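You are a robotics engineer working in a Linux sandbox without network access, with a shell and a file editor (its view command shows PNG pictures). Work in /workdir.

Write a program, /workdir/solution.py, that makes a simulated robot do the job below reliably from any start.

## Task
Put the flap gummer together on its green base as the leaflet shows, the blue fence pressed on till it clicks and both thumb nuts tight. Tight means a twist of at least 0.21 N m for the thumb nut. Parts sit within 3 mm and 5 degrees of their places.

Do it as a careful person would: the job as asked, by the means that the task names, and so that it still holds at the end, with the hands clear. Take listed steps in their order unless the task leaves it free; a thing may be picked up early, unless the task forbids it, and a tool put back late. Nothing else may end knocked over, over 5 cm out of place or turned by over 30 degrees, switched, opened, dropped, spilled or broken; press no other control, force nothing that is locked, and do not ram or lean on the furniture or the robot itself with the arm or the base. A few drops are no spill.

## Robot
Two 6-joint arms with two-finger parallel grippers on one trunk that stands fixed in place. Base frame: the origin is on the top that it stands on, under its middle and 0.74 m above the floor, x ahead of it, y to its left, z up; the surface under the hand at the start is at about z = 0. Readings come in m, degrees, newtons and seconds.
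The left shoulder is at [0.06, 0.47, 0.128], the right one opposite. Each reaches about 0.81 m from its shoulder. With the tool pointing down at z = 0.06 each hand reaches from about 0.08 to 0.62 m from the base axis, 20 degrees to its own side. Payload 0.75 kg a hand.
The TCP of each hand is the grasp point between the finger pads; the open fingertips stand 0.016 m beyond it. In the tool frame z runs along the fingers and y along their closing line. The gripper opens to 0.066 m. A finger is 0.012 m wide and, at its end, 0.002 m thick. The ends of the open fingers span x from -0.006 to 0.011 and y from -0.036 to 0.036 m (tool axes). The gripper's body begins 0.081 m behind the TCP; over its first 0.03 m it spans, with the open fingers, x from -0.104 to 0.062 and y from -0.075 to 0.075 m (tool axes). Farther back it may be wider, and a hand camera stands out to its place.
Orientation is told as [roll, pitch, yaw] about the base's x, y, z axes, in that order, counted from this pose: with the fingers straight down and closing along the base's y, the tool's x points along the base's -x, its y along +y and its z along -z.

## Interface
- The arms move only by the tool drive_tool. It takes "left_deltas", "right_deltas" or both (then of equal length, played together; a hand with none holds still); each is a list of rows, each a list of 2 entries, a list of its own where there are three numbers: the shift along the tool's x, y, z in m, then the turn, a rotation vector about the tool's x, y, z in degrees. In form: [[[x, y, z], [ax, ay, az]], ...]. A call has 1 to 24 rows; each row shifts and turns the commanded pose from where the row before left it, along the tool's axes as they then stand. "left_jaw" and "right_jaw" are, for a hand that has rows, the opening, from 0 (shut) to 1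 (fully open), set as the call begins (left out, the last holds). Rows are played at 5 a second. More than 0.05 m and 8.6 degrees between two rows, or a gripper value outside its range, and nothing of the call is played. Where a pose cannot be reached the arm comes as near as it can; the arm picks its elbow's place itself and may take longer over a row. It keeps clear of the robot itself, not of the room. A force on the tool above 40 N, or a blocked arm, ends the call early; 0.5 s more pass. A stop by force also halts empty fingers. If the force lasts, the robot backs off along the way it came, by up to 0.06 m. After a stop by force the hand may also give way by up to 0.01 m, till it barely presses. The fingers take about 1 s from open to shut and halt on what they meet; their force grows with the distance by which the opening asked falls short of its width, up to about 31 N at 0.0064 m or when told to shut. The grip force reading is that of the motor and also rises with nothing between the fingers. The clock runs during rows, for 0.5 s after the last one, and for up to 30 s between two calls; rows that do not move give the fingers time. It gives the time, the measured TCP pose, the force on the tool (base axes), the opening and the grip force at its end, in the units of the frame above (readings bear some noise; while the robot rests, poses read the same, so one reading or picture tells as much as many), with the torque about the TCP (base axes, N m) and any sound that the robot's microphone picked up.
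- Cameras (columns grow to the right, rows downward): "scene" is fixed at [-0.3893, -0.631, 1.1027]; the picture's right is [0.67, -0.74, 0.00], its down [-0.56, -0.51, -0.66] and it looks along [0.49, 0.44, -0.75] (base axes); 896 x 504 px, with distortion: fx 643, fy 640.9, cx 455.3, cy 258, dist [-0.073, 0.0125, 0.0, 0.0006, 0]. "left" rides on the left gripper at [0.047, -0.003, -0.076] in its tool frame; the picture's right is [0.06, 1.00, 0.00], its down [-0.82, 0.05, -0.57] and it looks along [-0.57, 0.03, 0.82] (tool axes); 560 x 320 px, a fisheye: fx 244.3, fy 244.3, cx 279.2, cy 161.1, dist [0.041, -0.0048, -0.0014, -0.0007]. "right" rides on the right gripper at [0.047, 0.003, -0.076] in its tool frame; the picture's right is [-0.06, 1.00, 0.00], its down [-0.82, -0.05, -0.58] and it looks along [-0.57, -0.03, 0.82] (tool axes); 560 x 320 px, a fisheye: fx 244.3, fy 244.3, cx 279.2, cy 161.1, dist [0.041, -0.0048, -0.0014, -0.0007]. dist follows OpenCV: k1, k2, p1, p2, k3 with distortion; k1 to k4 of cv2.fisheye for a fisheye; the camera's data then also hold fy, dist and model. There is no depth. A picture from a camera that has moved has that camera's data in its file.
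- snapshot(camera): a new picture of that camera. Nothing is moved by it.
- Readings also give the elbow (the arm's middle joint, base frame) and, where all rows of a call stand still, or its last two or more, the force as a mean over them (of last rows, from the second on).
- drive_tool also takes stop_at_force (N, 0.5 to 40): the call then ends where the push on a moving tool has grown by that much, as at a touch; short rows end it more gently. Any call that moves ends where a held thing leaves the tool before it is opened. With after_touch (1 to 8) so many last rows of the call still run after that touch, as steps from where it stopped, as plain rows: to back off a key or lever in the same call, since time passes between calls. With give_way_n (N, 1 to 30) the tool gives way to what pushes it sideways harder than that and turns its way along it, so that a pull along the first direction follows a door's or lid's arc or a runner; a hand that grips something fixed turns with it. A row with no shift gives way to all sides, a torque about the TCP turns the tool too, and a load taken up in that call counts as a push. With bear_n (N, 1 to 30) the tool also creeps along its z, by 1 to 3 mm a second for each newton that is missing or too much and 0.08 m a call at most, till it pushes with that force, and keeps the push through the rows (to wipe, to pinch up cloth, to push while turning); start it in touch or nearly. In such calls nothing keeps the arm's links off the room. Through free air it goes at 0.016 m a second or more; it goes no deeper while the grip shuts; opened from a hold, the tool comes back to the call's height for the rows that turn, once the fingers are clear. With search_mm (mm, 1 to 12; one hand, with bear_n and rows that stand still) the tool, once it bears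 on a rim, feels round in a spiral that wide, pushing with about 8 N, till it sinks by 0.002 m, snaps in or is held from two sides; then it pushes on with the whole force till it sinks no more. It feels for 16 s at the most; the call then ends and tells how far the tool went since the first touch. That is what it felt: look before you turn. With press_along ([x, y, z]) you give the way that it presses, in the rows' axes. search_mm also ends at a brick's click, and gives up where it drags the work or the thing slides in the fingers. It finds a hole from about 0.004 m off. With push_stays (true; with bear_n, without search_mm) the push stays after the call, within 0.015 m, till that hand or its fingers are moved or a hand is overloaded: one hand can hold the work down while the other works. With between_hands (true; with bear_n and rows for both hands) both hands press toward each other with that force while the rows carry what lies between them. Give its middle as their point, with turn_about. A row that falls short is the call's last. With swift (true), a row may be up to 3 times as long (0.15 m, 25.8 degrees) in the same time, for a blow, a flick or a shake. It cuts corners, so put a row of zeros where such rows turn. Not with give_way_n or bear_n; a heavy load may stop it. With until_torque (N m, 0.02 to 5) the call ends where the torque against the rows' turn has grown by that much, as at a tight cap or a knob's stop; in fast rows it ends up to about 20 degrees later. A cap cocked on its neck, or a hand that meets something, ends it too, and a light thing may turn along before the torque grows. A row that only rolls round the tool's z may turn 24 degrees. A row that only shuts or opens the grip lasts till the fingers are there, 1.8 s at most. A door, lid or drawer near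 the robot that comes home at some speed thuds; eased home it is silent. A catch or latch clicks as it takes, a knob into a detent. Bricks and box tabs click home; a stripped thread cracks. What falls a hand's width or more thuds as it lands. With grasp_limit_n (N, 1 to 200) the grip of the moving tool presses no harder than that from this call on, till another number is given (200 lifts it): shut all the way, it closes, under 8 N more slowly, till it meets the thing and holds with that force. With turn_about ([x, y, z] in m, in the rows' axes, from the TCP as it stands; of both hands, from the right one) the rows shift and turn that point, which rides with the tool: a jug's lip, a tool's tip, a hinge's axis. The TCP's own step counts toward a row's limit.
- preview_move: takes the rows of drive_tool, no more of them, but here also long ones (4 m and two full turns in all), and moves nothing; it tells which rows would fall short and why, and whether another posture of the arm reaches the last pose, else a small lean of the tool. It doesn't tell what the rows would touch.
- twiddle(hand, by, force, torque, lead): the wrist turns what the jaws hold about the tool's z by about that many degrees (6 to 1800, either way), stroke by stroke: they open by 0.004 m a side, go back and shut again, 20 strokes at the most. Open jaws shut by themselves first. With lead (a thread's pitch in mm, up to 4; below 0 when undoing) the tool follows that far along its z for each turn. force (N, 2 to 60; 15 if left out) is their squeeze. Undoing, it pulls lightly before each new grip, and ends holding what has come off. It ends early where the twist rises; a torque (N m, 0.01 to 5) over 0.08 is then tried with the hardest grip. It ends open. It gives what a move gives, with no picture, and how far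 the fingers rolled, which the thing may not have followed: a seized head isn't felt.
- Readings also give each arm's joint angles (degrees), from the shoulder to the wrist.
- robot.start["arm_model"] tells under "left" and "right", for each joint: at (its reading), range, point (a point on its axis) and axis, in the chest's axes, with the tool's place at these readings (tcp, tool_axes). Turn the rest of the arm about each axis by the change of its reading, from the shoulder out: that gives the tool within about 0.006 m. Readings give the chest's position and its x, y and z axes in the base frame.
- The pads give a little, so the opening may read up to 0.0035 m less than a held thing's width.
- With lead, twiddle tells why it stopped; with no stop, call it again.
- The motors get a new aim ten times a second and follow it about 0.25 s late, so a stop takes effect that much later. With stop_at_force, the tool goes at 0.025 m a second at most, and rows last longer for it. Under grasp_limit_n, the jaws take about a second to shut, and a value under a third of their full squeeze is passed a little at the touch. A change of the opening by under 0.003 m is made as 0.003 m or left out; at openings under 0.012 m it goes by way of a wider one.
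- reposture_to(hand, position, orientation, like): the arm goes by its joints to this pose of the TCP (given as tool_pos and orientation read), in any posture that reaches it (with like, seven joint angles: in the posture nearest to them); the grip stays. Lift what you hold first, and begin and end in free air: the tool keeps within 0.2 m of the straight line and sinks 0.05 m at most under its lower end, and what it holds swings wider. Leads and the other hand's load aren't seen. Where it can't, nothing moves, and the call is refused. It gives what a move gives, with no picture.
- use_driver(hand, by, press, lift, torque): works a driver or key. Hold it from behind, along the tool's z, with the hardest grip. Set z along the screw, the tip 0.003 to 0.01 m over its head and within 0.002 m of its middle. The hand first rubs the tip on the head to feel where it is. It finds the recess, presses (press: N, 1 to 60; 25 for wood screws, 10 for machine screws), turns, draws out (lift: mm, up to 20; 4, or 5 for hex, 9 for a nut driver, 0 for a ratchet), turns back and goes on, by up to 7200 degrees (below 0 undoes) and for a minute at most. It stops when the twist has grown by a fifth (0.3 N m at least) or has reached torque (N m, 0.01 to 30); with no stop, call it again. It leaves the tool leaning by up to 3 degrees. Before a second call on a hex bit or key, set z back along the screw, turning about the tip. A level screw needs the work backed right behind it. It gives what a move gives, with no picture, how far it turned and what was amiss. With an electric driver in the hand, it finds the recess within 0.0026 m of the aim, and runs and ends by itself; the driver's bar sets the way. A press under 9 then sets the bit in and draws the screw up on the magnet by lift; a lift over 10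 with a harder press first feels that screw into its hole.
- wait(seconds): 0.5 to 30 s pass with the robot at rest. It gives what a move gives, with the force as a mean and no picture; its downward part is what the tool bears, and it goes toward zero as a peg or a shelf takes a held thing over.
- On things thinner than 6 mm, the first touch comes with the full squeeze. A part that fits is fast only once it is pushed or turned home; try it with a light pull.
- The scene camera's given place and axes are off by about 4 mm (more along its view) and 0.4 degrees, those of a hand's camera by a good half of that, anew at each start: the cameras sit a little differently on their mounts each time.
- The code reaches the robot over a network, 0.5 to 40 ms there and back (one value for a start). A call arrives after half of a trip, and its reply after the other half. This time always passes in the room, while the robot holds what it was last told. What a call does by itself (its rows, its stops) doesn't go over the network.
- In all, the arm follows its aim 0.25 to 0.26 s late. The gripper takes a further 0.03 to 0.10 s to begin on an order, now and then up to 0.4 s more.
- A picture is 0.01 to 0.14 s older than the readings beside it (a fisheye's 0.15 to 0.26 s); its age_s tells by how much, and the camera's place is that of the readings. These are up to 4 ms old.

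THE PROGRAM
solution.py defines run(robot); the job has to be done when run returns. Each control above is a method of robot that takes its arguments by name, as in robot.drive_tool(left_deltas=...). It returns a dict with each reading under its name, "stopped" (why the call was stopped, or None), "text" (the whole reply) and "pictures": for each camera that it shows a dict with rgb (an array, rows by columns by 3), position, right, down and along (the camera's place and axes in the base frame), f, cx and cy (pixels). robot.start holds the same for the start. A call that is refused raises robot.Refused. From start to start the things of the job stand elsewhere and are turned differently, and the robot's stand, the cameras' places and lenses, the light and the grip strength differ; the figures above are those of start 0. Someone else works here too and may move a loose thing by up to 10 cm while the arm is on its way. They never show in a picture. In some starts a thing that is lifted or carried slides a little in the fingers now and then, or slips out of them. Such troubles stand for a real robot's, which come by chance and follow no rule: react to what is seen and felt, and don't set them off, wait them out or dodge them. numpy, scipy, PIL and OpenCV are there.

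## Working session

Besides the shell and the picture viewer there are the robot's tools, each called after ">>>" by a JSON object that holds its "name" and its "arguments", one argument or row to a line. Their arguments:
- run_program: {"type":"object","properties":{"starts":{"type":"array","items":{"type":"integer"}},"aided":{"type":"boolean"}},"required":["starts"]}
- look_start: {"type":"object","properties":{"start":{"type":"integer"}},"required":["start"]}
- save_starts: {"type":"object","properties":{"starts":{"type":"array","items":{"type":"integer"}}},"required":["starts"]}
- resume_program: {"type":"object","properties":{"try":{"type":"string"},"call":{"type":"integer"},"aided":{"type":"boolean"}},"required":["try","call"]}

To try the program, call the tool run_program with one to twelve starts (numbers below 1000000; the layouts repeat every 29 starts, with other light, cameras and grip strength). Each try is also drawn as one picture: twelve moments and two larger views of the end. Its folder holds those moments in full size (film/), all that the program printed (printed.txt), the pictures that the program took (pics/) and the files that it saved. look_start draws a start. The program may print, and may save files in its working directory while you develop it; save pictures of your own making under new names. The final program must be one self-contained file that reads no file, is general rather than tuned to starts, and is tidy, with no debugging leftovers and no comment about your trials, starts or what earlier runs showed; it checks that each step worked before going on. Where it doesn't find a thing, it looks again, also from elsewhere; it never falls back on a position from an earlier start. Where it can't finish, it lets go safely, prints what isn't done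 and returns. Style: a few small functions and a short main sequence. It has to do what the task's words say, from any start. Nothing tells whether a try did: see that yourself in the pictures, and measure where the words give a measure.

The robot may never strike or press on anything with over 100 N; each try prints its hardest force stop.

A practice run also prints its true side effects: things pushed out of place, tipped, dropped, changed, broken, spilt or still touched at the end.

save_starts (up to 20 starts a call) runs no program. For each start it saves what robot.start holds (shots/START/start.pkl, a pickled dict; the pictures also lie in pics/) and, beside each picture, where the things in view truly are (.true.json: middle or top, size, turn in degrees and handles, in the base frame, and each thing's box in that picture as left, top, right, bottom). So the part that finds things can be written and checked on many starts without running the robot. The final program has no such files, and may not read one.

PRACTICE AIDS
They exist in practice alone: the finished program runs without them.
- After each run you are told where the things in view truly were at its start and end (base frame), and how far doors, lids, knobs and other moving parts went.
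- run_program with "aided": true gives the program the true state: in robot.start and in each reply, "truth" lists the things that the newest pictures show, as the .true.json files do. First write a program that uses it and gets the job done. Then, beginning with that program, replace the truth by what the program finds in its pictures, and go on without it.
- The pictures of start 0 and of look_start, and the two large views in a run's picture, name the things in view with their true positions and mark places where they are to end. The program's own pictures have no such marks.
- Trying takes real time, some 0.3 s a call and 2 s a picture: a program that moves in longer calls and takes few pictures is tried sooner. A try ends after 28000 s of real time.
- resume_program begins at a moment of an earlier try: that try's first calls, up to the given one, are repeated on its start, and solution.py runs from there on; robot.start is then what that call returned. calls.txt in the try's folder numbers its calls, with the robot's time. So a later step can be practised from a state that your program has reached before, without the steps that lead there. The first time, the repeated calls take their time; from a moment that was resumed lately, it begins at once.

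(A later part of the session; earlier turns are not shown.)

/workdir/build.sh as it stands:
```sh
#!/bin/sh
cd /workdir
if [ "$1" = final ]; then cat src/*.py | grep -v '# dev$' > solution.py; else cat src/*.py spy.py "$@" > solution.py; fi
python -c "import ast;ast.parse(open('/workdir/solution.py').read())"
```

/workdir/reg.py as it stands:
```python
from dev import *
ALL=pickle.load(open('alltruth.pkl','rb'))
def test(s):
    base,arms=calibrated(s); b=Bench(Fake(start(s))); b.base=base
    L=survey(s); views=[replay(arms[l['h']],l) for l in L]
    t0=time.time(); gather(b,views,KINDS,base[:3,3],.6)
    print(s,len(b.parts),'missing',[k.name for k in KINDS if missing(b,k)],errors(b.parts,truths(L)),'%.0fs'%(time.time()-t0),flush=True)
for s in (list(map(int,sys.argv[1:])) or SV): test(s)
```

```bash
cd /workdir && (timeout 550 python reg.py 0 1 6 12 18 19 > /tmp/w1 2>&1 &  timeout 550 python reg.py 20 24 25 13 15 22 > /tmp/w2 2>&1; wait); cat /tmp/w1 /tmp/w2; python show.py 017_start12 25 241 020_start5 36 020_start9 28
```

```text
0 15 missing ['delivery board'] ['gumming roller: [ 4. -3. -9.] -1'] 23s
1 16 missing [] ['gumming roller: [ -3.   1. -12.] 1'] 24s
6 16 missing [] [] 25s
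12 16 missing [] ['roller rest: no truth'] 22s
18 16 missing [] ['gumming roller: [-11.  -5.  -0.] 0', 'rubber roller: [-10.  -4.   0.] 1', 'paste pan: [-13.  -3.  -0.] -0', 'feed board: [-11.  -3.  -0.] -0', 'delivery board: [-10.  -4.   0.] 0', 'tie bar: [-9. -5.  1.] -0', 'bearing cap: [-10.  -3.   0.] 0', 'thumb nut: [-9. -4. -0.] 42', 'roller rest: [-10.  -4.  -0.] 0'] 23s
19 16 missing [] [] 24s
20 16 missing [] ['paste pan: [ 9. -6.  0.] 0', 'feed board: [ 8. -6. -0.] -0', 'delivery board: [10. -5.  0.] -1', 'tie bar: [ 8. -7.  0.] -1'] 21s
24 16 missing [] ['gumming roller: [11. -0. -0.] -0', 'rubber roller: [10.  1. -3.] -1', 'feed board: [10.  1. -0.] -1', 'bearing block: [8. 6. 0.] -2'] 22s
25 16 missing [] [] 23s
13 16 missing [] [] 22s
15 16 missing [] [] 23s
22 16 missing [] [] 22s
```

View /workdir/v/a.png

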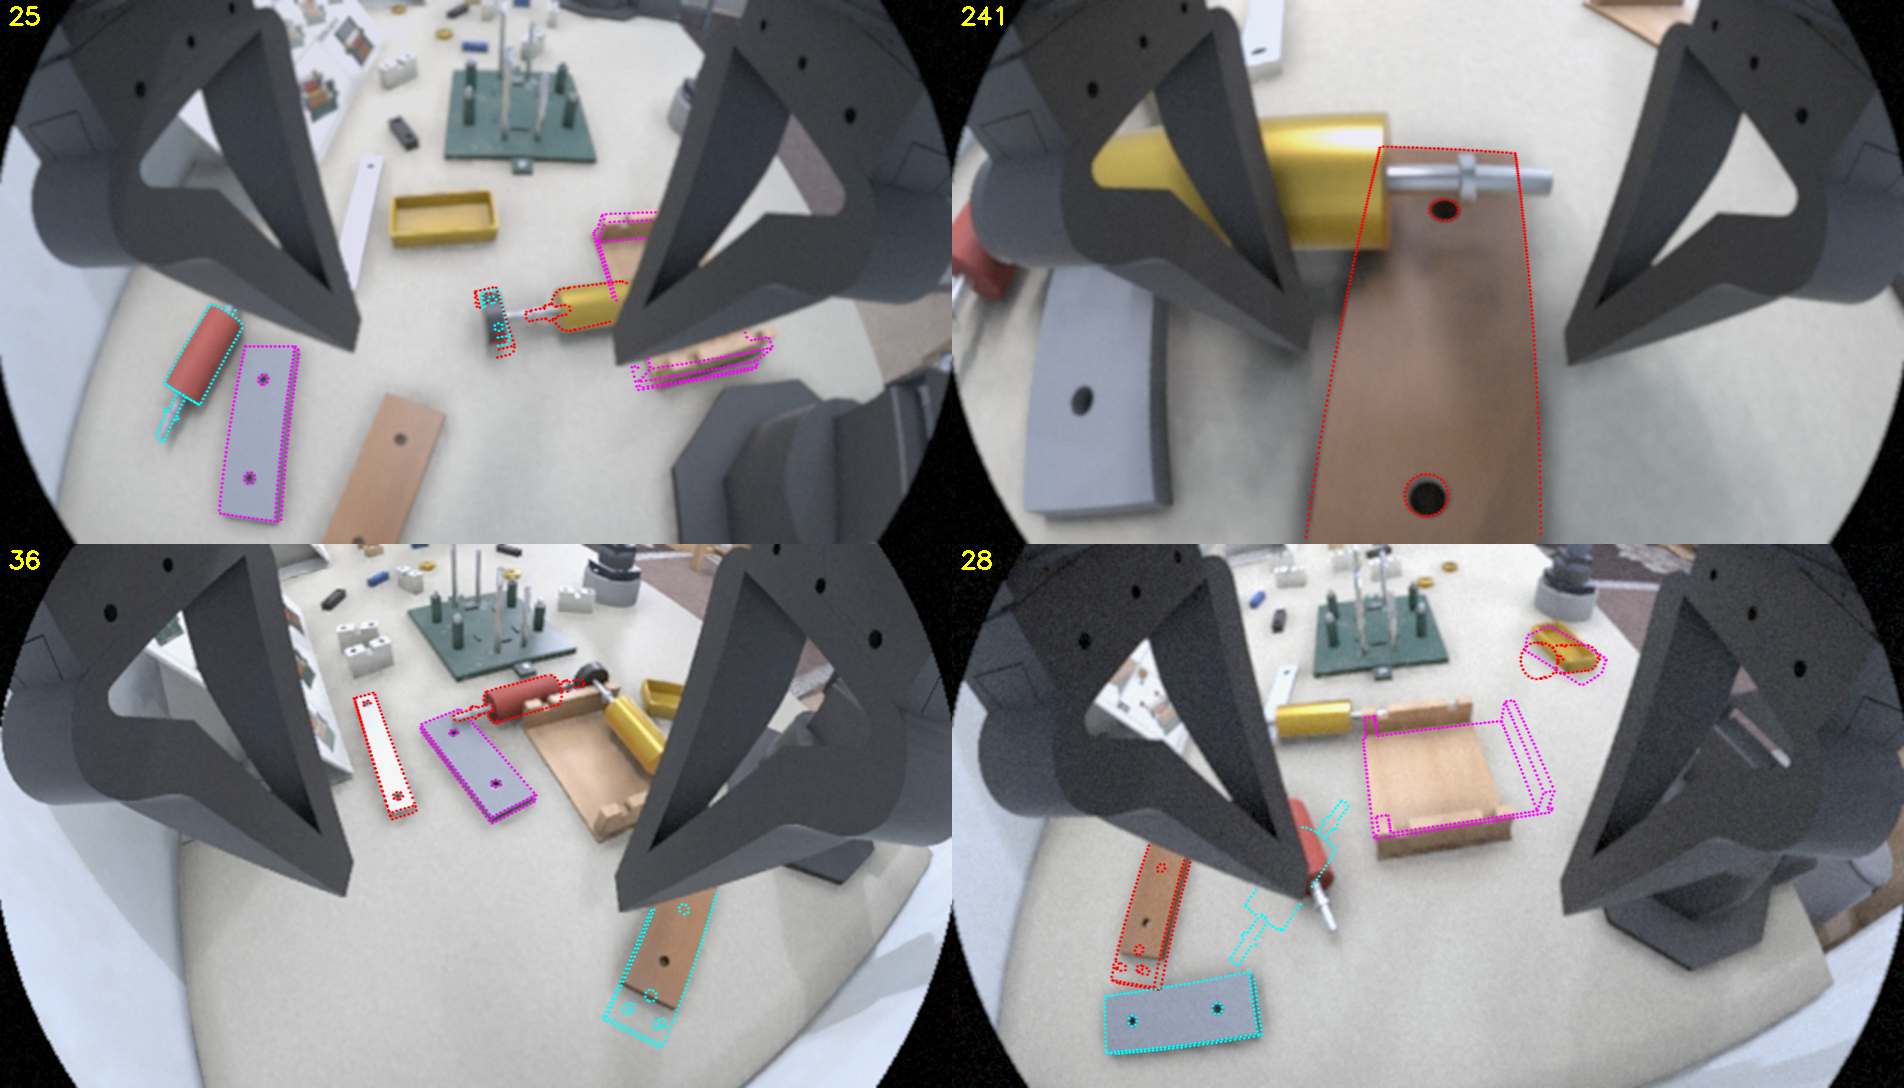

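```bash
cd /workdir && ./build.sh && cat ins.py | head -50
```

```text
"""ins.py RUN...: one line for each insertion"""
import sys,re,glob
for pat in sys.argv[1:]:
  for d in sorted(glob.glob(f'/workdir/runs/{pat}*')):
    print('==',d.split('/')[-1]); cur=''
    for l in open(d+'/printed.txt'):
        l=l.rstrip(); w=l.split()
        if not w: continue
        v=re.search(r'\[([-\d. ]+)\| ([-\d. ]+)\]',l); v=[float(x) for x in (v[1]+v[2]).split()] if v else None
        F=re.search(r'F \[.*?, .*?, (.*?)\]',l)
        if 'MOVE' in l:
            if cur: print(cur)
            cur=f"{w[0]} {w[3][:4] if w[2] in('bearing','paste','paper','tie','thumb') else w[2][:4]} {w[4][0]} {w[6]} {w[7]}"
        elif 'WIDE' in l: cur+=' WIDE'
        elif 'over entry' in l: cur+=' ^'
        elif 'relay' in cur and 'lowered' in l: cur=re.sub(r' v\S*$','',cur)+f' v{v[2]}'
        elif 'dipped' in l: cur+=f' d({v[0]},{v[1]})'
        elif 'lowered' in l: cur=re.sub(r' v\S*$','',cur)+f' v{v[2]}'
        elif ' bear ' in l: cur+=' S' if 'search' in l.split('F [')[0] else ' b'+w[2]
        elif 'caught' in l: cur+=f' c({v[0]},{v[1]},{v[2]})'
        elif 'heard' in l and '!!' in l: cur+=' <'+re.search(r"'heard': '(.*?)'",l)[1][:12]+'>'
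        elif 'check' in l and v: cur+=' | '+' '.join(w[2:])
        elif 'twists' in l: cur+=' '+' '.join(w[2:])
        elif ' nut 0' in l and v: cur+=f' {v[2]}'
        elif 'stroke' in l: cur+='!' if 'True' in l else ','
        elif not w[0].isdigit() and not l.startswith('  ') or w[0]=='cpu': cur+='\n   *** '+l.strip()[:110]
    print(cur)
```

>>> {"name": "run_program", "arguments": {
  "starts": [3,10,15,16,17,18],
  "aided": true
}}

```text
start 3: the program ran to its end; ended at 355 s after 218 calls; force stops 0; side effects: none; picture: runs/023_start3/film.png
truly, at the start (base frame, m): paste pan middle [0.431, 0.348, 0.011], turned -67.0 degrees; bearing block middle [0.368, -0.224, 0.018], turned 123.0 degrees; bearing block middle [0.307, -0.134, 0.018], turned 129.0 degrees; bearing block middle [0.369, 0.199, 0.018], turned -146.0 degrees; bearing block middle [0.368, -0.285, 0.018], turned 97.0 degrees; gumming roller middle [0.254, 0.321, 0.03], turned -91.0 degrees; rubber roller middle [0.305, 0.503, 0.018], turned -4.0 degrees; feed board middle [0.07, 0.273, 0.01], turned -94.0 degrees; delivery board middle [0.476, 0.543, 0.005], turned 35.0 degrees; bearing cap middle [0.218, -0.157, 0.008], turned 69.0 degrees; bearing cap middle [0.451, -0.166, 0.008], turned 110.0 degrees; tie bar middle [0.599, 0.271, 0.005], turned -157.0 degrees; paper fence middle [0.118, -0.234, 0.008], turned -157.0 degrees; thumb nut middle [0.482, -0.092, 0.008], turned -122.0 degrees; thumb nut middle [0.467, 0.034, 0.008], turned -174.0 degrees; letter e block middle [0.377, -0.505, 0.012], turned -92.0 degrees
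truly, at the end (base frame, m): paste pan middle [0.312, 0.049, 0.023], turned -90.0 degrees; bearing block middle [0.368, -0.224, 0.018], turned 123.0 degrees; bearing block middle [0.307, -0.134, 0.018], turned 129.0 degrees; bearing block middle [0.313, 0.122, 0.03], turned -90.0 degrees; bearing block middle [0.313, -0.023, 0.03], turned -90.0 degrees; gumming roller middle [0.312, 0.043, 0.044], turned -90.0 degrees; rubber roller middle [0.305, 0.503, 0.018], turned -4.0 degrees; feed board middle [0.07, 0.273, 0.01], turned -94.0 degrees; delivery board middle [0.476, 0.543, 0.005], turned 35.0 degrees; bearing cap middle [0.218, -0.157, 0.008], turned 69.0 degrees; bearing cap middle [0.451, -0.166, 0.008], turned 110.0 degrees; tie bar middle [0.599, 0.271, 0.005], turned -157.0 degrees; paper fence middle [0.118, -0.234, 0.008], turned -157.0 degrees; thumb nut middle [0.482, -0.092, 0.008], turned -122.0 degrees; thumb nut middle [0.467, 0.034, 0.008], turned -174.0 degrees; letter g block middle [0.377, -0.375, 0.012], turned -83.0 degrees
ed one'}
 185       bear 6 {'search_mm': 3} F [-0.4, 0.6, -0.4]  
 185   caught 0 [3.2 1.0 -0.7 | -0.6 0.5 -0.1] F [-0.4, 0.6, -0.4] 
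 186    lowered -3 [0.6 0.6 -0.8 | 0.2 -0.2 -0.0] F [3.7, -6.8, 0.2] 
 187    lowered -6 [0.5 0.7 -0.8 | 0.3 -0.4 0.1] F [-0.6, 2.3, 6.3] 
 188    lowered -8 [0.6 0.7 -0.8 | 0.3 -0.4 0.1] F [0.9, -0.2, 11.0] 
 190    opened [-0.3 0.4 -0.1 | -0.1 -0.1 0.1] 0.1
 193    base 0.80 445 [0.1 -0.8 1.5 | 0.0 0.0 -0.0]
 193   check base 0.80 part 0.75 0.86 46 [-0.6 0.2 -0.6 | 0.0 0.3 0.0]
no hand can take the feed board
no hand can take the feed board
no hand can take the feed board
no hand can take the feed board
no hand can take the feed board
no hand can take the feed board
giving up on the feed board; not done: fill feed board, fill delivery board, fill paper fence, fill bearing block, fill bearing block, fill rubber roller, fill bearing cap, fill bearing cap, fill tie bar, fill thumb nut, fill thumb nut, tighten thumb nut, tighten thumb nut
                                                                                                                                                                                                                                                                                                                                                                                                                                                                                                                                                                                                                                                                                                                                                                                                                                                                                                                                                                                                                                                                                                                                                                                                                                                                                                                                                                                                                                                                                                                                                            cpu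 55 calls 218

start 10: the program ran to its end; ended at 612 s after 377 calls; force stops 0; side effects: none; picture: runs/023_start10/film.png
truly, at the start (base frame, m): paste pan middle [0.365, 0.412, 0.011], turned -110.0 degrees; bearing block middle [0.379, 0.266, 0.018], turned 37.0 degrees; bearing block middle [0.121, 0.016, 0.018], turned 168.0 degrees; bearing block middle [0.14, 0.147, 0.018], turned -143.0 degrees; bearing block middle [0.264, -0.031, 0.018], turned 25.0 degrees; gumming roller middle [0.191, 0.324, 0.019], turned 159.0 degrees; rubber roller middle [0.551, 0.359, 0.018], turned -174.0 degrees; feed board middle [0.377, 0.561, 0.01], turned -90.0 degrees; delivery board middle [0.519, 0.518, 0.005], turned -120.0 degrees; bearing cap middle [0.345, -0.02, 0.008], turned 12.0 degrees; bearing cap middle [0.429, -0.024, 0.008], turned -153.0 degrees; tie bar middle [0.45, 0.329, 0.005], turned -93.0 degrees; paper fence middle [0.277, -0.296, 0.008], turned -172.0 degrees; thumb nut middle [0.347, -0.178, 0.008], turned 158.0 degrees; thumb nut middle [0.393, 0.098, 0.008], turned -56.0 degrees; letter a block middle [0.333, -0.47, 0.012], turned -88.0 degrees
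truly, at the end (base frame, m): paste pan middle [0.262, 0.149, 0.023], turned -90.0 degrees; bearing block middle [0.262, 0.222, 0.03], turned -90.0 degrees; bearing block middle [0.263, 0.077, 0.067], turned 90.0 degrees; bearing block middle [0.263, 0.078, 0.03], turned 90.0 degrees; bearing block middle [0.263, 0.223, 0.067], turned -90.0 degrees; gumming roller middle [0.263, 0.141, 0.044], turned -90.0 degrees; rubber roller middle [0.551, 0.359, 0.018], turned -174.0 degrees; feed board middle [0.202, 0.15, 0.062], turned -90.0 degrees; delivery board middle [0.321, 0.15, 0.057], turned -90.0 degrees; bearing cap middle [0.345, -0.02, 0.008], turned 12.0 degrees; bearing cap middle [0.429, -0.024, 0.008], turned -153.0 degrees; tie bar middle [0.45, 0.329, 0.005], turned -93.0 degrees; paper fence middle [0.202, 0.208, 0.07], turned 90.0 degrees; thumb nut middle [0.347, -0.178, 0.008], turned 158.0 degrees; thumb nut middle [0.393, 0.098, 0.008], turned -56.0 degrees; roller rest middle [0.232, 0.435, 0.018], turned -90.0 degrees
and bears again, or is held from two sides; the commanded pose is now the measured one', 'the left tool went since the first touch': [-0.0004, 0.0017, -0.0581], 'stopped in row 4 (left hand)': 'it sank and bears again, or is held from two sides; the commanded pose is now the measured one'}
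 345       bear 6 {'search_mm': 3} F [2.2, -2.2, 7.6]  
 345   caught 0 [1.8 2.4 0.3 | -2.5 -1.6 0.3] F [2.2, -2.2, 7.6] 
 347    opened [-0.1 -0.1 -0.1 | 0.0 -0.0 0.0] 0.1
 350    base 0.85 706 [-0.7 -0.1 0.1 | -0.1 0.1 -0.1]
 350   check base 0.85 part 0.73 0.68 113 [0.5 -0.5 1.6 | -0.2 -0.3 0.1]
no hand can take the rubber roller
no hand can take the rubber roller
no hand can take the rubber roller
no hand can take the rubber roller
no hand can take the rubber roller
no hand can take the rubber roller
giving up on the rubber roller; not done: fill rubber roller, fill bearing cap, fill bearing cap, fill tie bar, fill thumb nut, fill thumb nut, tighten thumb nut, tighten thumb nut
                                                                                                                                                                                                                                                                                                                                                                                                                                                                                                                                                                                                                                                                                                                                                                                                                                                                                                                                                                                                                                                                                                                                                                                                                                                                                                                                                                                                                                                                                                                                                            cpu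 110 calls 377

start 15: the program ran to its end; ended at 1163 s after 738 calls; force stops 0; side effects: gm nut1 is still touched; picture: runs/023_start15/film.png
truly, at the start (base frame, m): paste pan middle [0.432, 0.346, 0.011], turned 6.0 degrees; bearing block middle [0.129, 0.091, 0.018], turned 14.0 degrees; bearing block middle [0.422, -0.149, 0.018], turned -54.0 degrees; bearing block middle [0.423, -0.025, 0.018], turned -58.0 degrees; bearing block middle [0.188, 0.128, 0.018], turned 177.0 degrees; gumming roller middle [0.588, 0.404, 0.019], turned -74.0 degrees; rubber roller middle [0.443, 0.193, 0.018], turned -150.0 degrees; feed board middle [0.466, 0.476, 0.01], turned -114.0 degrees; delivery board middle [0.45, 0.617, 0.005], turned 14.0 degrees; bearing cap middle [0.346, -0.092, 0.008], turned 117.0 degrees; bearing cap middle [0.108, -0.132, 0.008], turned -155.0 degrees; tie bar middle [0.467, 0.154, 0.005], turned 54.0 degrees; paper fence middle [0.494, -0.037, 0.008], turned 120.0 degrees; thumb nut middle [0.499, -0.136, 0.008], turned -118.0 degrees; thumb nut middle [0.369, -0.216, 0.008], turned 120.0 degrees; roller rest middle [0.282, 0.385, 0.018], turned -90.0 degrees
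truly, at the end (base frame, m): paste pan middle [0.312, 0.099, 0.023], turned 90.0 degrees; bearing block middle [0.311, 0.028, 0.067], turned 90.0 degrees; bearing block middle [0.311, 0.172, 0.067], turned -91.0 degrees; bearing block middle [0.312, 0.028, 0.03], turned -90.0 degrees; bearing block middle [0.312, 0.172, 0.03], turned -90.0 degrees; gumming roller middle [0.312, 0.091, 0.044], turned -90.0 degrees; rubber roller middle [0.312, 0.1, 0.08], turned 90.0 degrees; feed board middle [0.252, 0.1, 0.062], turned -90.0 degrees; delivery board middle [0.372, 0.1, 0.057], turned 90.0 degrees; bearing cap middle [0.312, 0.172, 0.093], turned -90.0 degrees; bearing cap middle [0.312, 0.028, 0.093], turned 90.0 degrees; tie bar middle [0.331, 0.1, 0.106], turned 90.0 degrees; paper fence middle [0.252, 0.158, 0.07], turned 90.0 degrees; thumb nut middle [0.331, 0.172, 0.126], turned -156.0 degrees; thumb nut middle [0.331, 0.028, 0.126], turned 28.0 degrees; letter f block middle [0.383, -0.39, 0.012], turned -92.0 degrees
.1 7.4 | -0.0 0.0 0.0] aim [0.1 -1.0 17.1 | 0.0 -0.0 -0.0]
 732    base 0.86 354 [0.8 -0.1 0.2 | -0.1 -0.5 -0.0]
 732    nut 0.82 [0.2 0.3 7.1 | -0.1 0.0 0.0] aim [-0.9 -0.3 0.2 | -0.1 -0.1 0.0]
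Traceback (most recent call last):
  File "solution.py", line 1820, in run
    _run(SPY)
    ~~~~^^^^^
  File "solution.py", line 1736, in run
    insist(bench, *steps[0])
    ~~~~~~^^^^^^^^^^^^^^^^^^
  File "solution.py", line 1704, in insist
    if work(bench, seat):
       ~~~~^^^^^^^^^^^^^
  File "solution.py", line 1663, in tighten
    snug, tight = pull_up(arm, np.mean(idle))
                  ~~~~~~~^^^^^^^^^^^^^^^^^^^^
  File "solution.py", line 1636, in pull_up
    say('  twists', np.round(twists[1:], 2), 'idle %.2f' % idle, 'w', arm.width, 'slip' * slipping, arm.reply[arm.side + '_grasp_force'])  # dev
                                                                                 ~~~~~~~^~~~~~~~~~
TypeError: can't multiply sequence by non-int of type 'numpy.bool'

                                                                                                                                                                                                                                                                                                                                                                                                                                                                                                                                                                                                                                                                                                                                                                                                                                                                                                                                                                                                                                                                                                                                                                                                                                                                                                                                                                                                                                                                                                                                                            cpu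 147 calls 738

start 16: the program ran to its end; ended at 714 s after 499 calls; force stops 0; side effects: none; picture: runs/023_start16/film.png
truly, at the start (base frame, m): paste pan middle [0.336, 0.25, 0.011], turned -85.0 degrees; bearing block middle [0.06, -0.089, 0.018], turned 32.0 degrees; bearing block middle [0.173, -0.197, 0.018], turned -167.0 degrees; bearing block middle [0.112, -0.003, 0.018], turned 37.0 degrees; bearing block middle [0.063, -0.196, 0.018], turned -119.0 degrees; gumming roller middle [0.144, 0.299, 0.023], turned -38.0 degrees; rubber roller middle [0.224, 0.156, 0.018], turned 3.0 degrees; feed board middle [0.297, 0.51, 0.01], turned 173.0 degrees; delivery board middle [0.554, 0.382, 0.005], turned -111.0 degrees; bearing cap middle [0.399, -0.049, 0.008], turned -12.0 degrees; bearing cap middle [0.404, -0.325, 0.008], turned -176.0 degrees; tie bar middle [0.582, 0.244, 0.005], turned -5.0 degrees; paper fence middle [0.425, -0.145, 0.008], turned 49.0 degrees; thumb nut middle [0.274, -0.323, 0.008], turned 75.0 degrees; thumb nut middle [0.25, -0.263, 0.008], turned 33.0 degrees; roller rest middle [0.188, 0.284, 0.018], turned -97.0 degrees
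truly, at the end (base frame, m): paste pan middle [0.262, 0.0, 0.023], turned -90.0 degrees; bearing block middle [0.06, -0.089, 0.018], turned 32.0 degrees; bearing block middle [0.262, -0.073, 0.03], turned 90.0 degrees; bearing block middle [0.112, -0.003, 0.018], turned 37.0 degrees; bearing block middle [0.262, 0.072, 0.03], turned 90.0 degrees; gumming roller middle [0.262, -0.009, 0.044], turned -90.0 degrees; rubber roller middle [0.224, 0.163, 0.018], turned 2.0 degrees; feed board middle [0.202, 0.08, 0.045], turned -90.0 degrees; delivery board middle [0.323, -0.001, 0.057], turned -90.0 degrees; bearing cap middle [0.399, -0.049, 0.008], turned -12.0 degrees; bearing cap middle [0.404, -0.325, 0.008], turned -176.0 degrees; tie bar middle [0.582, 0.244, 0.005], turned -5.0 degrees; paper fence middle [0.398, -0.149, 0.008], turned -26.0 degrees; thumb nut middle [0.274, -0.323, 0.008], turned 75.0 degrees; thumb nut middle [0.25, -0.263, 0.008], turned 33.0 degrees; letter g block middle [0.327, -0.425, 0.012], turned -83.0 degrees
-0.4 -2.1 | -0.2 -0.1 0.0] F [3.2, 8.8, 0.6] 
 475    lowered -4 [0.1 0.0 -4.0 | 0.2 -0.2 0.2] F [3.2, 9.9, 0.5] 
 476    lowered -6 [-0.7 1.5 -2.8 | 0.5 0.0 0.2] F [-3.6, -7.9, -1.0] 
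 477    lowered -8 [-0.5 2.1 -5.1 | 0.5 0.0 0.2] F [-0.4, 4.7, 8.8] 
 479       bear 8 {} F [1.3, 3.1, 3.7]  
 481       bear 10 {} F [0.2, 0.4, 3.5]  
 483       bear 12 {} F [-1.8, -4.8, 1.6]  
 485       bear 15 {} F [-0.8, -1.3, 3.2]  
 487       bear 18 {} F [0.3, -0.2, 3.4]  
the paper fence does not click
giving up on the paper fence; not done: fill paper fence, fill bearing block, fill bearing block, fill rubber roller, fill bearing cap, fill bearing cap, fill tie bar, fill thumb nut, fill thumb nut, tighten thumb nut, tighten thumb nut
 491    held 0.85 119 [0.0 -0.0 -1.8 | 0.0 -0.5 -0.1]
 493    lowered -1 [-0.5 -0.2 -1.6 | 0.2 0.1 -0.0] F [0.9, 0.0, 1.6] 
 494    lowered -4 [-0.6 -0.0 -2.6 | 0.2 0.1 -0.0] F [-0.4, -0.9, 6.5] 
 496    opened [-0.8 0.3 0.0 | -0.1 -0.2 -0.1] 0.0
                                                                                                                                                                                                                                                                                                                                                                                                                                                                                                                                                                                                                                                                                                                                                                                                                                                                                                                                                                                                                                                                                                                                                                                                                                                                                                                                                                                                                                                                                                                                                            cpu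 77 calls 499

start 17: the program ran to its end; ended at 971 s after 632 calls; force stops 0; side effects: gm nut2 is still touched; picture: runs/023_start17/film.png
truly, at the start (base frame, m): paste pan middle [0.112, 0.141, 0.011], turned 101.0 degrees; bearing block middle [0.365, 0.206, 0.018], turned 167.0 degrees; bearing block middle [0.241, -0.227, 0.018], turned -170.0 degrees; bearing block middle [0.129, -0.064, 0.018], turned 16.0 degrees; bearing block middle [0.336, -0.24, 0.018], turned 40.0 degrees; gumming roller middle [0.526, 0.209, 0.019], turned 75.0 degrees; rubber roller middle [0.337, 0.358, 0.03], turned -84.0 degrees; feed board middle [0.475, 0.441, 0.01], turned -74.0 degrees; delivery board middle [0.635, 0.309, 0.005], turned -173.0 degrees; bearing cap middle [0.481, 0.025, 0.008], turned 148.0 degrees; bearing cap middle [0.445, -0.101, 0.008], turned -12.0 degrees; tie bar middle [0.462, 0.191, 0.005], turned 98.0 degrees; paper fence middle [0.303, -0.122, 0.008], turned -27.0 degrees; thumb nut middle [0.384, -0.159, 0.008], turned 20.0 degrees; thumb nut middle [0.193, 0.049, 0.008], turned -118.0 degrees; roller rest middle [0.301, 0.355, 0.018], turned -84.0 degrees
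truly, at the end (base frame, m): paste pan middle [0.312, 0.05, 0.023], turned 90.0 degrees; bearing block middle [0.313, 0.123, 0.03], turned -90.0 degrees; bearing block middle [0.312, -0.022, 0.03], turned 90.0 degrees; bearing block middle [0.312, -0.022, 0.067], turned -90.0 degrees; bearing block middle [0.312, 0.123, 0.067], turned -90.0 degrees; gumming roller middle [0.313, 0.043, 0.044], turned -90.0 degrees; rubber roller middle [0.312, 0.05, 0.08], turned -90.0 degrees; feed board middle [0.252, 0.051, 0.062], turned -90.0 degrees; delivery board middle [0.372, 0.05, 0.057], turned 90.0 degrees; bearing cap middle [0.312, -0.021, 0.093], turned 90.0 degrees; bearing cap middle [0.312, 0.122, 0.093], turned 90.0 degrees; tie bar middle [0.331, 0.051, 0.106], turned 90.0 degrees; paper fence middle [0.252, 0.109, 0.07], turned -90.0 degrees; thumb nut middle [0.331, -0.022, 0.126], turned 107.0 degrees; thumb nut middle [0.331, 0.122, 0.126], turned -49.0 degrees; letter g block middle [0.377, -0.375, 0.012], turned -83.0 degrees
0.3 8.0 | -0.0 0.0 0.0] aim [0.3 1.8 17.8 | 0.1 0.2 0.0]
 626    base 0.83 338 [0.8 -0.2 -0.8 | -0.1 -0.6 -0.2]
 626    nut 0.79 [0.1 -0.4 7.9 | -0.0 0.0 0.0] aim [-0.5 -1.0 1.1 | -0.1 -0.1 0.0]
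Traceback (most recent call last):
  File "solution.py", line 1820, in run
    _run(SPY)
    ~~~~^^^^^
  File "solution.py", line 1736, in run
    insist(bench, *steps[0])
    ~~~~~~^^^^^^^^^^^^^^^^^^
  File "solution.py", line 1704, in insist
    if work(bench, seat):
       ~~~~^^^^^^^^^^^^^
  File "solution.py", line 1663, in tighten
    snug, tight = pull_up(arm, np.mean(idle))
                  ~~~~~~~^^^^^^^^^^^^^^^^^^^^
  File "solution.py", line 1636, in pull_up
    say('  twists', np.round(twists[1:], 2), 'idle %.2f' % idle, 'w', arm.width, 'slip' * slipping, arm.reply[arm.side + '_grasp_force'])  # dev
                                                                                 ~~~~~~~^~~~~~~~~~
TypeError: can't multiply sequence by non-int of type 'numpy.bool'

                                                                                                                                                                                                                                                                                                                                                                                                                                                                                                                                                                                                                                                                                                                                                                                                                                                                                                                                                                                                                                                                                                                                                                                                                                                                                                                                                                                                                                                                                                                                                            cpu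 115 calls 632

start 18: the program ran to its end; ended at 1011 s after 686 calls; force stops 0; side effects: none; picture: runs/023_start18/film.png
truly, at the start (base frame, m): paste pan middle [0.356, 0.271, 0.011], turned -79.0 degrees; bearing block middle [0.214, -0.301, 0.018], turned 114.0 degrees; bearing block middle [0.099, -0.165, 0.018], turned -150.0 degrees; bearing block middle [0.384, 0.001, 0.018], turned -136.0 degrees; bearing block middle [0.414, -0.143, 0.018], turned 0.0 degrees; gumming roller middle [0.307, 0.435, 0.019], turned -159.0 degrees; rubber roller middle [0.129, 0.098, 0.018], turned -21.0 degrees; feed board middle [0.556, 0.343, 0.01], turned -97.0 degrees; delivery board middle [0.447, 0.375, 0.005], turned -88.0 degrees; bearing cap middle [0.343, -0.174, 0.008], turned -143.0 degrees; bearing cap middle [0.337, -0.295, 0.008], turned -131.0 degrees; tie bar middle [0.446, 0.179, 0.005], turned -94.0 degrees; paper fence middle [0.17, -0.148, 0.008], turned 46.0 degrees; thumb nut middle [0.121, -0.005, 0.008], turned 122.0 degrees; thumb nut middle [-0.019, -0.187, 0.008], turned 138.0 degrees; roller rest middle [0.232, 0.285, 0.018], turned -90.0 degrees
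truly, at the end (base frame, m): paste pan middle [0.262, -0.001, 0.023], turned -90.0 degrees; bearing block middle [0.262, -0.072, 0.03], turned -90.0 degrees; bearing block middle [0.261, -0.072, 0.067], turned -90.0 degrees; bearing block middle [0.262, 0.072, 0.03], turned -90.0 degrees; bearing block middle [0.261, 0.072, 0.067], turned 90.0 degrees; gumming roller middle [0.261, -0.009, 0.044], turned -90.0 degrees; rubber roller middle [0.261, -0.001, 0.08], turned -90.0 degrees; feed board middle [0.202, 0.001, 0.062], turned -90.0 degrees; delivery board middle [0.322, 0.0, 0.057], turned -90.0 degrees; bearing cap middle [0.262, -0.072, 0.093], turned 90.0 degrees; bearing cap middle [0.262, 0.072, 0.093], turned -90.0 degrees; tie bar middle [0.281, 0.001, 0.106], turned -90.0 degrees; paper fence middle [0.202, 0.059, 0.07], turned 90.0 degrees; thumb nut middle [0.281, 0.072, 0.126], turned 51.0 degrees; thumb nut middle [-0.019, -0.187, 0.008], turned 138.0 degrees; letter g block middle [0.327, -0.425, 0.012], turned -83.0 degrees
 short by 0.003 m and 0.0 degrees)
 665 MOVE thumb nut right score -21.0 relay grip [7.5 0.0 17.8 | 81.7 0.0 160.4] from [-27.8 -190.7 -0.8 | 0.0 0.0 0.8] to [393.0 -53.2 0.0 | 0.0 0.0 -82.8]
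 667    follow 0.86 0.92 52 [-2.0 -0.7 -1.3 | -0.1 -0.5 -0.5]
 669    follow 0.86 0.72 93 [4.4 0.0 2.1 | 0.1 -0.7 1.3]
 671    follow 0.50 0.68 55 [0.8 -0.1 -0.1 | 0.1 -0.1 1.2]
 671    follow 0.49 0.66 56 [1.4 -0.0 -0.0 | -0.0 0.1 0.3]
the thumb nut is not where it was
 676 MOVE thumb nut right score -20.8 relay grip [7.5 0.0 17.8 | 81.7 0.0 160.4] from [-24.6 -190.7 0.0 | 0.0 0.0 0.2] to [356.0 -158.2 0.0 | 0.0 0.0 -74.1]
 678    follow 0.83 0.92 49 [-5.1 -0.4 -1.9 | 0.0 -0.6 0.1]
 680    follow 0.78 0.72 83 [4.1 0.0 1.2 | 0.2 -0.7 -0.1]
 682    follow 0.39 0.69 34 [1.0 -0.5 -0.2 | -0.0 -0.8 1.4]
 682    follow 0.48 0.67 54 [1.4 -0.5 1.0 | -0.1 -0.1 0.8]
the thumb nut is not where it was
giving up on the thumb nut; not done: fill thumb nut, tighten thumb nut, tighten thumb nut
                                                                                                                                                                                                                                                                                                                                                                                                                                                                                                                                                                                                                                                                                                                                                                                                                                                                                                                                                                                                                                                                                                                                                                                                                                                                                                                                                                                                                                                                                                                                                            cpu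 154 calls 686
```

```bash
cd /workdir && sed -i "s/'slip' \* slipping/'slip' * bool(slipping)/" src/h_handling.py && python ins.py 023_start16 023_start18 | cut -c1-200; cat why.py
```

```text
== 023_start16
64 pan l -2.1 seat ^ ^ ^ d(1.1,-0.1) v0.6 | base 0.82 part 1.00 0.90 111 [0.0 -0.1 -0.2 | -0.2 -1.1 -0.0]
89 bloc r -8.0 relay v-2.4
112 bloc l -1.9 seat ^ ^ d(1.0,-0.4) v94.8 S c(1.1,-0.4,58.6) v0.1 | base 0.87 part 0.79 0.81 92 [-0.2 -0.8 0.7 | 0.1 0.9 -0.4]
147 bloc r -1.7 seat ^ ^ d(-1.0,0.5) v0.3 | base 0.83 part 0.79 0.79 92 [-0.1 -0.1 0.4 | -0.0 0.9 0.1]
182 gumm l -3.8 seat ^ ^ ^ d(-1.6,-0.8) v4.0 S c(-1.2,-1.0,-0.7) v-0.8 | base 0.84 part 0.79 0.91 51 [0.7 0.6 -0.4 | -0.1 0.3 -0.0]
214 feed l -2.3 seat ^ ^ d(0.4,-0.0) v0.1 | base 0.76 part 0.97 0.68 258 [-1.1 0.1 0.0 | -0.6 0.2 -0.1]
241 deli l -0.1 seat ^ ^ d(-0.0,0.1) v-0.1 | base 0.85 part 1.00 0.94 245 [-0.1 -0.7 0.2 | -0.1 0.6 0.0]
266 fenc r -2.1 seat ^ ^ ^ ^ ^ d(-1.2,2.2) S c(-2.4,6.7,-5.3) v-1.4 b8 b10 b12 b15 b18
   *** the paper fence does not click v-1.8
320 fenc r -2.1 seat ^ ^ ^ d(-0.5,-0.3) v-6.3 b8 b10 b12 b15 b18
   *** the paper fence does not click v-2.3
368 fenc r -2.1 seat
   *** the base does not show as it should v-2.2
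393 fenc r -2.1 seat
   *** the base does not show as it should v-1.5
416 fenc r -2.1 seat ^ ^ d(0.6,-1.2) v-4.8 b8 b10 b12 b15 b18
   *** the paper fence does not click v-2.8
457 fenc r -2.1 seat ^ ^ d(0.4,0.2) v-5.1 b8 b10 b12 b15 b18
   *** the paper fence does not click
   *** giving up on the paper fence; not done: fill paper fence, fill bearing block, fill bearing block, fill rubber  v-2.6
   *** cpu 77 calls 499
== 023_start18
66 rubb l -5.5 relay v-2.6
87 pan l -2.2 seat ^ ^ ^ d(0.9,0.5) v0.2 | base 0.92 part 1.00 0.81 120 [-0.7 0.0 0.1 | -0.1 0.4 0.0]
113 bloc l -2.6 seat ^ ^ d(-0.4,0.0) v0.9 | base 0.93 part 0.82 0.81 43 [0.1 0.1 0.6 | -0.2 -0.0 0.0]
145 bloc r -1.7 seat ^ ^ d(0.1,-0.6) v95.0 S c(0.1,0.8,28.1) v0.3 | base 0.80 part 0.90 0.80 102 [-0.1 0.3 0.0 | -0.2 0.8 0.3]
173 gumm l -0.1 seat ^ ^ d(-1.7,-0.2) v0.2 | base 0.85 part 0.78 0.85 51 [0.9 -0.2 -0.7 | 0.1 -0.0 0.0]
199 feed l -1.2 seat ^ ^ d(0.1,0.4) v-1.1 | base 0.89 part 0.66 0.66 148 [-0.0 -1.0 1.9 | -0.4 -2.5 -0.6]
227 deli l -0.2 seat ^ ^ d(0.9,0.3) v1.2 | base 0.85 part 0.96 0.82 220 [0.4 -0.3 0.8 | 0.1 -0.2 0.1]
250 fenc r -1.6 seat ^ ^ d(-0.5,0.5) v-3.2 b8 b10 b12 b15 b18
   *** the paper fence does not click v-2.2
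293 fenc r -1.6 seat ^ ^ d(-0.3,0.4) v4.1 S c(0.2,0.3,-2.0) v-2.0 <snap> v-3.6 | base 0.77 part 0.90 0.84 124 [0.4 0.3 0.6 | -0.5 0.5 -0.0]
323 bloc r -6.2 relay
   *** the bearing block is not where it was
334 bloc r -6.0 relay v-1.5
355 bloc l -1.0 seat ^ ^ d(0.2,-0.4) v-0.8 | base 0.86 part 0.90 0.56 99 [0.6 0.3 0.9 | 0.0 -0.1 0.0]
389 bloc r -2.4 seat ^ ^ d(0.5,0.8) v0.8 | base 0.83 part 0.69 0.75 78 [0.2 -0.1 0.9 | -0.4 0.2 -0.3]
422 rubb l -0.0 seat ^ ^ d(-0.4,0.0) v0.8 | base 0.76 part 0.73 0.91 135 [-1.2 0.7 -0.6 | -0.1 -0.2 0.4]
448 cap r -4.4 relay v-3.2
473 cap l -1.1 seat ^ ^ d(-0.1,0.4) v0.2 | base 0.81 part 0.52 0.89 63 [-0.6 -0.5 0.4 | 0.0 -0.0 0.4]
503 cap r -1.0 seat ^ ^ d(0.3,1.2) v41.9 S c(-0.5,1.0,21.0) v20.8 S c(-1.5,0.5,1.0) v1.0 | base 0.81 part 0.72 0.90 92 [-0.5 -0.5 0.4 | 0.3 -0.8 -0.2]
539 bar l -0.2 seat ^ ^ d(-0.4,0.4) v3.5 S c(-2.8,-1.0,-1.4) v-1.6 | base 0.91 part 1.00 0.92 172 [-1.1 -1.0 -1.8 | 0.1 -0.4 0.1]
569 nut r -17.2 relay v-3.5
592 nut l -2.2 seat ^ ^ d(0.3,0.3) v0.3 | base 0.76 part 0.87 0.73 83 [-0.1 -0.2 0.7 | -0.2 -0.2 0.8]
619 nut r -20.9 relay
   *** the thumb nut is not where it was
634 nut r -20.8 relay
   *** the thumb nut is not where it was
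645 nut r -20.8 relay
   *** the thumb nut is not where it was
656 nut r -20.3 relay
   *** the right arm stopped: row 2 (row 2: the arm would meet the robot's body; short by 0.003 m and 0.0 degrees)
665 nut r -21.0 relay
   *** the thumb nut is not where it was
676 nut r -20.8 relay
   *** the thumb nut is not where it was
   *** giving up on the thumb nut; not done: fill thumb nut, tighten thumb nut, tighten thumb nut
   *** cpu 154 calls 686
"""why.py RUN step: why planning is hard"""
import sys,pickle
exec(open('/workdir/solution.py').read())
class R: Refused=Exception
def load(run,k):
    start,log=pickle.load(open(f'/workdir/runs/{run}/log.pkl','rb')); st=pickle.load(open(f'/workdir/runs/{run}/check.pkl','rb'))[k]
    r=R(); r.start=[x[2] for x in log[:st['call']] if x[0]=='drive_tool'][-1]
    return restore(r,st,start),start
def chart(b,name='v/a.png'):
    im=np.dstack([b.room.bare*120+60]*3).astype(np.uint8)
    for t,c in [(t,(0,0,255)) for t in b.room.things]+[(Thing(BASE.shape,b.base),(0,200,0))]+[(p,(255,150,0)) for p in b.lying()]:
        m=clearance((b.room.cells+0.015*UP)[:,:,None],0,[t])<0.004
        im[m]=(im[m]*.4+np.array(c)*.6)
    im=cv2.resize(im.transpose(1,0,2)[::-1,::-1],None,fx=3,fy=3,interpolation=cv2.INTER_NEAREST); cv2.imwrite(name,im)
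if __name__=='__main__':
    b,start=load(sys.argv[1],int(sys.argv[2])); seat=STEPS[int(sys.argv[2])][1]
    print('corner',b.room.corner,'sheets',[(t.pose[:2,3].round(3),round(heading(t.pose)/DEG)) for t in b.room.things[len(b.room.robot)+1:]])
    for part in b.loose(seat.kind):
        say(part.kind.name,part.pose)
        things=b.obstacles(part)
        for arm in b.arms:
            f=lambda th:(picking(arm,part.kind,part.pose[None],th)+part.kind.merit).max()
            print(arm.side,(arm.offsets/DEG).round(1),'all %.1f none %.1f'%(f(things),f(things[:1])))
            if np.isfinite(f(things[:1])):
              for i,t in enumerate(things[1:]):
                s=f([things[0],t])
                if s<f(things[:1])-1: print('   blocked by',i,getattr(getattr(t,'kind',None),'name',None),t.pose[:3,3].round(3),'%.1f'%s)
    chart(b)
```

```bash
cd /workdir && python ins.py 023_start15 023_start17 023_start10 023_start3 | cut -c1-200
```

```text
== 023_start15
66 rubb l -4.1 relay v-2.3
87 pan l -2.0 seat ^ ^ ^ d(1.0,0.4) v0.4 | base 0.89 part 1.00 0.81 118 [-0.6 0.2 -0.1 | -0.2 -1.1 -0.1]
117 bloc l -1.7 seat ^ ^ d(0.7,-0.4) v-0.0 | base 0.88 part 0.77 0.75 87 [-1.1 -0.5 -0.4 | 0.3 1.2 -0.2]
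152 bloc r -5.3 seat ^ ^ d(-0.3,1.1) v94.7 S c(-1.0,0.7,5.7) v0.1 | base 0.83 part 0.81 0.81 77 [0.4 1.0 0.4 | -0.1 -0.3 0.1]
185 gumm l -0.0 seat ^ ^ ^ d(0.2,0.2) v4.6 S c(-3.4,-0.6,-0.4) v-0.6 | base 0.87 part 0.82 0.92 52 [0.9 0.3 -0.7 | 0.0 0.1 -0.3]
215 feed l -0.0 seat ^ ^ d(-0.9,-0.3) S c(0.3,1.4,7.2) v7.0 S c(0.9,10.3,6.7) v6.5 c(-1.7,-0.3,6.6) v6.4 S c(-5.3,-0.9,6.2) v6.3 S c(-2.4,10.3,5.5) v5.9 c(-0.5,-1.9,5.7) v5.6 S c(-3.6,-2.4,5.4) WIDE ^
273 deli l -1.4 seat ^ ^ d(-0.1,-0.5) v-0.3 | base 0.82 part 0.98 0.85 226 [-0.2 -1.0 0.6 | -0.1 0.4 0.1]
299 fenc r -6.5 relay v-0.7
319 fenc l -0.6 seat ^ ^ d(-0.3,0.9) v-2.3 <snap> v-3.6 | base 0.84 part 1.00 0.91 140 [-0.3 -0.0 -0.7 | 0.1 0.3 -0.0]
350 bloc r -3.6 relay v-0.6
370 bloc l -0.2 seat ^ ^ d(-0.4,-0.1) v-0.5 | base 0.82 part 0.89 0.38 102 [0.7 0.5 1.3 | -0.2 0.2 0.2]
399 bloc l -7.1 relay v-1.8
420 bloc l -0.4 seat ^ ^ d(-0.9,0.5) v57.8 S c(1.5,2.6,-0.8) v-0.5 | base 0.78 part 0.89 0.51 97 [0.4 0.3 0.5 | 0.3 -0.4 -0.4]
448 rubb l -0.0 seat ^ ^ d(1.0,-0.2) v-0.1 | base 0.71 part 0.74 0.89 141 [0.1 0.5 -0.3 | 0.5 -0.2 0.2]
475 cap r -4.4 relay
   *** the bearing cap has been moved
481 cap r -4.4 relay
   *** the bearing cap is not where it was
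489 cap r -4.4 relay v-1.6
510 cap l -1.2 seat ^ ^ d(0.1,0.3) v40.9 S c(-1.2,0.5,19.9) v19.8 S c(-0.8,0.2,-2.3) v-1.7 | base 0.86 part 0.68 0.84 85 [-0.5 -0.8 -1.2 | -0.2 0.1 -0.7]
542 cap r -5.6 seat ^ ^ d(0.7,1.5) v42.3 S c(-0.6,0.3,0.3) v-0.1 | base 0.78 part 0.53 0.93 64 [-0.1 -0.1 1.4 | -0.1 -0.1 0.1]
571 bar l -0.0 seat
   *** the left arm stopped: stopped in row 5 (left hand): the held thing left the tool; the commanded pose is now th
590 bar l -0.0 seat ^ ^ d(-0.1,-0.6) v-0.5 | base 0.82 part 0.94 0.73 172 [-0.5 1.0 -0.2 | 0.1 -0.5 0.4]
616 nut r -4.0 relay v-1.0
641 nut l -0.5 seat ^ ^ d(0.0,-0.0) v0.1 | base 0.81 part 0.81 0.83 79 [-0.1 -0.3 1.3 | -0.2 0.3 0.7]
669 nut r -4.2 relay v-1.5
691 nut l -0.4 seat ^ ^ d(-0.7,0.4) v-0.4 | base 0.76 part 0.89 0.82 85 [-0.0 0.3 0.4 | 1.1 0.5 -0.4]
723 tigh l 0 turn 7.5 7.4 7.1
   *** Traceback (most recent call last): np.round(twists[1:], 2), 'idle %.2f' % idle, 'w', arm.width, 'slip' * slipping, arm.reply[arm.side + '_grasp_force']) # dev
   *** TypeError: can't multiply sequence by non-int of type 'numpy.bool'
   *** cpu 147 calls 738
== 023_start17
60 pan l -18.3 relay v-2.2
80 pan l -2.0 seat ^ ^ ^ d(1.0,0.3) v0.2 | base 0.79 part 1.00 0.92 115 [0.1 0.1 -0.5 | -0.2 -0.7 -0.1]
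107 bloc l -1.7 seat ^ ^ d(0.3,-0.7) v0.0 | base 0.87 part 0.82 0.73 90 [-1.2 0.0 -0.3 | 0.3 1.4 0.3]
143 bloc r -1.7 seat ^ ^ d(0.7,1.3) v95.2 S c(-0.4,0.6,23.9) v0.1 | base 0.80 part 0.91 0.76 103 [0.0 0.5 0.1 | -0.1 1.1 -0.4]
176 gumm l -0.7 seat ^ ^ d(0.0,0.7) v3.6 S c(1.0,1.0,-1.2) v-1.2 | base 0.83 part 0.71 0.95 45 [-1.4 0.7 -0.5 | -0.0 -0.1 -0.3]
208 feed l -0.0 seat ^ ^ d(-0.3,-0.3) v-1.3 | base 0.82 part 0.80 0.79 180 [0.6 -0.5 1.3 | 0.2 -1.9 -0.6]
233 deli l -24.2 relay v-0.6
252 deli l -0.0 seat ^ ^ d(0.2,0.2) v0.2 | base 0.87 part 0.98 0.98 233 [-0.4 -0.8 0.2 | -0.1 0.2 0.1]
277 fenc r -6.2 relay
   *** the paper fence has been moved
283 fenc r -6.6 relay
   *** the paper fence is not where it was
290 fenc r -5.5 relay v-0.7
310 fenc l -1.8 seat ^ ^ d(0.3,0.5) v-2.1 <snap> b8 | base 0.80 part 0.99 0.93 135 [0.2 0.2 0.4 | 0.5 -0.2 -0.2]
338 bloc r -4.7 relay v-0.8
357 bloc l -0.8 seat ^ ^ d(0.0,-0.1) v1.9 S c(-0.3,-1.4,1.1) v0.9 | base 0.78 part 0.66 0.74 79 [-0.1 0.6 1.0 | -0.0 0.3 0.1]
391 bloc r -2.8 seat ^ ^ d(0.1,1.1) v0.2 | base 0.80 part 0.74 0.84 93 [0.8 0.1 1.0 | -0.1 -0.1 0.0]
421 rubb l -0.0 seat ^ ^ d(-0.1,0.7) v1.6 S c(1.4,1.1,0.5) v0.3 | base 0.72 part 0.66 0.96 136 [0.2 0.1 -0.8 | 0.4 -0.3 -0.2]
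450 cap r -4.4 relay v-1.1
472 cap l -1.0 seat ^ ^ d(-0.1,0.5) v20.5 S c(-1.6,-0.3,-1.1) v-1.5 | base 0.89 part 0.72 0.89 94 [-0.4 -0.7 -0.5 | -0.3 -0.4 -0.8]
502 cap r -7.7 seat ^ ^ d(-1.4,0.7) v20.9 S c(0.3,1.2,-0.8) v-1.0 | base 0.88 part 0.85 0.96 54 [0.5 0.5 -0.1 | -0.2 0.5 0.1]
535 bar l -0.0 seat ^ ^ d(-0.1,-0.1) v5.1 S c(0.6,0.4,-1.0) v-1.2 | base 0.90 part 0.99 0.90 177 [0.0 0.5 -0.7 | 0.0 -1.0 -0.1]
563 nut l -0.2 seat ^ ^ d(-0.2,0.1) v0.5 | base 0.74 part 0.81 0.90 78 [0.3 0.1 0.7 | -0.2 0.5 0.9]
588 nut r -0.8 seat ^ ^ d(0.2,-1.0) v-0.7 | base 0.82 part 0.80 0.89 77 [0.7 0.6 1.1 | -0.4 0.4 1.4]
617 tigh l 0 turn 7.2 8.0 7.9
   *** Traceback (most recent call last): np.round(twists[1:], 2), 'idle %.2f' % idle, 'w', arm.width, 'slip' * slipping, arm.reply[arm.side + '_grasp_force']) # dev
   *** TypeError: can't multiply sequence by non-int of type 'numpy.bool'
   *** cpu 115 calls 632
== 023_start10
60 pan l -2.0 seat ^ ^ ^ d(0.5,0.1) v0.4 | base 0.81 part 1.00 0.92 117 [-0.6 -0.5 -0.2 | -0.4 -0.1 0.1]
87 bloc l -1.7 seat ^ ^ d(0.0,0.4) v-0.2 | base 0.85 part 0.78 0.70 79 [-0.4 -0.1 -0.4 | 0.4 0.3 -0.2]
118 bloc l -1.7 seat ^ ^ d(-0.9,-0.2) v0.4 | base 0.86 part 0.89 0.66 98 [-0.5 -0.2 0.5 | 0.0 1.0 -0.4]
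152 gumm l -0.4 seat ^ ^ ^ d(-0.3,0.2) v3.9 S c(1.0,0.4,-1.2) | base 0.80 part 0.82 0.95 54 [0.1 0.3 -0.1 | 0.0 0.1 0.4]
180 feed l -0.0 seat ^ ^ d(-0.0,0.2) v-1.5 | base 0.83 part 0.77 0.94 187 [0.4 0.3 -1.3 | -0.4 0.1 -0.1]
204 deli l -0.0 seat ^ ^ d(0.2,0.5) v-0.7 | base 0.81 part 1.00 0.98 231 [-0.1 0.1 -0.6 | 0.3 0.1 0.2]
226 fenc r -4.1 relay v-1.4
247 fenc l -0.6 seat ^ ^ d(-0.2,0.2) v-2.5 <snap> b8 | base 0.74 part 1.00 0.95 137 [-0.1 -0.0 -0.4 | 0.1 -0.2 0.0]
275 bloc l -0.0 seat ^ ^ d(-0.5,0.1) v-0.9 | base 0.81 part 0.92 0.60 99 [0.9 0.8 0.6 | 0.0 0.2 -0.0]
306 bloc l -8.1 relay v2.2
326 bloc l -0.0 seat ^ ^ d(0.7,-0.6) v58.9 S c(1.8,2.4,0.3) | base 0.85 part 0.73 0.68 113 [0.5 -0.5 1.6 | -0.2 -0.3 0.1]
   *** no hand can take the rubber roller
   *** no hand can take the rubber roller
   *** no hand can take the rubber roller
   *** no hand can take the rubber roller
   *** no hand can take the rubber roller
   *** no hand can take the rubber roller
   *** giving up on the rubber roller; not done: fill rubber roller, fill bearing cap, fill bearing cap, fill tie bar
   *** cpu 110 calls 377
== 023_start3
65 pan l -2.0 seat ^ ^ ^ d(0.1,0.5) v0.2 | base 0.92 part 1.00 0.79 114 [-0.5 -0.4 0.6 | 0.2 -0.2 -0.0]
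92 bloc l -2.6 seat ^ ^ d(-0.5,0.0) v95.1 S c(0.7,0.1,59.5) v0.3 | base 0.87 part 0.83 0.66 45 [-0.5 -0.2 1.2 | 0.2 -0.1 -0.5]
124 bloc r -1.7 seat ^ ^ d(-0.9,-0.3) v0.1 | base 0.83 part 0.84 0.85 91 [-0.6 -0.2 -0.2 | 0.1 0.9 0.3]
162 gumm l -0.0 seat ^ ^ ^ d(-1.1,-0.3) v3.9 S c(3.2,1.0,-0.7) v-0.8 | base 0.80 part 0.75 0.86 46 [-0.6 0.2 -0.6 | 0.0 0.3 0.0]
   *** no hand can take the feed board
   *** no hand can take the feed board
   *** no hand can take the feed board
   *** no hand can take the feed board
   *** no hand can take the feed board
   *** no hand can take the feed board
   *** giving up on the feed board; not done: fill feed board, fill delivery board, fill paper fence, fill bearing bl
   *** cpu 55 calls 218
```

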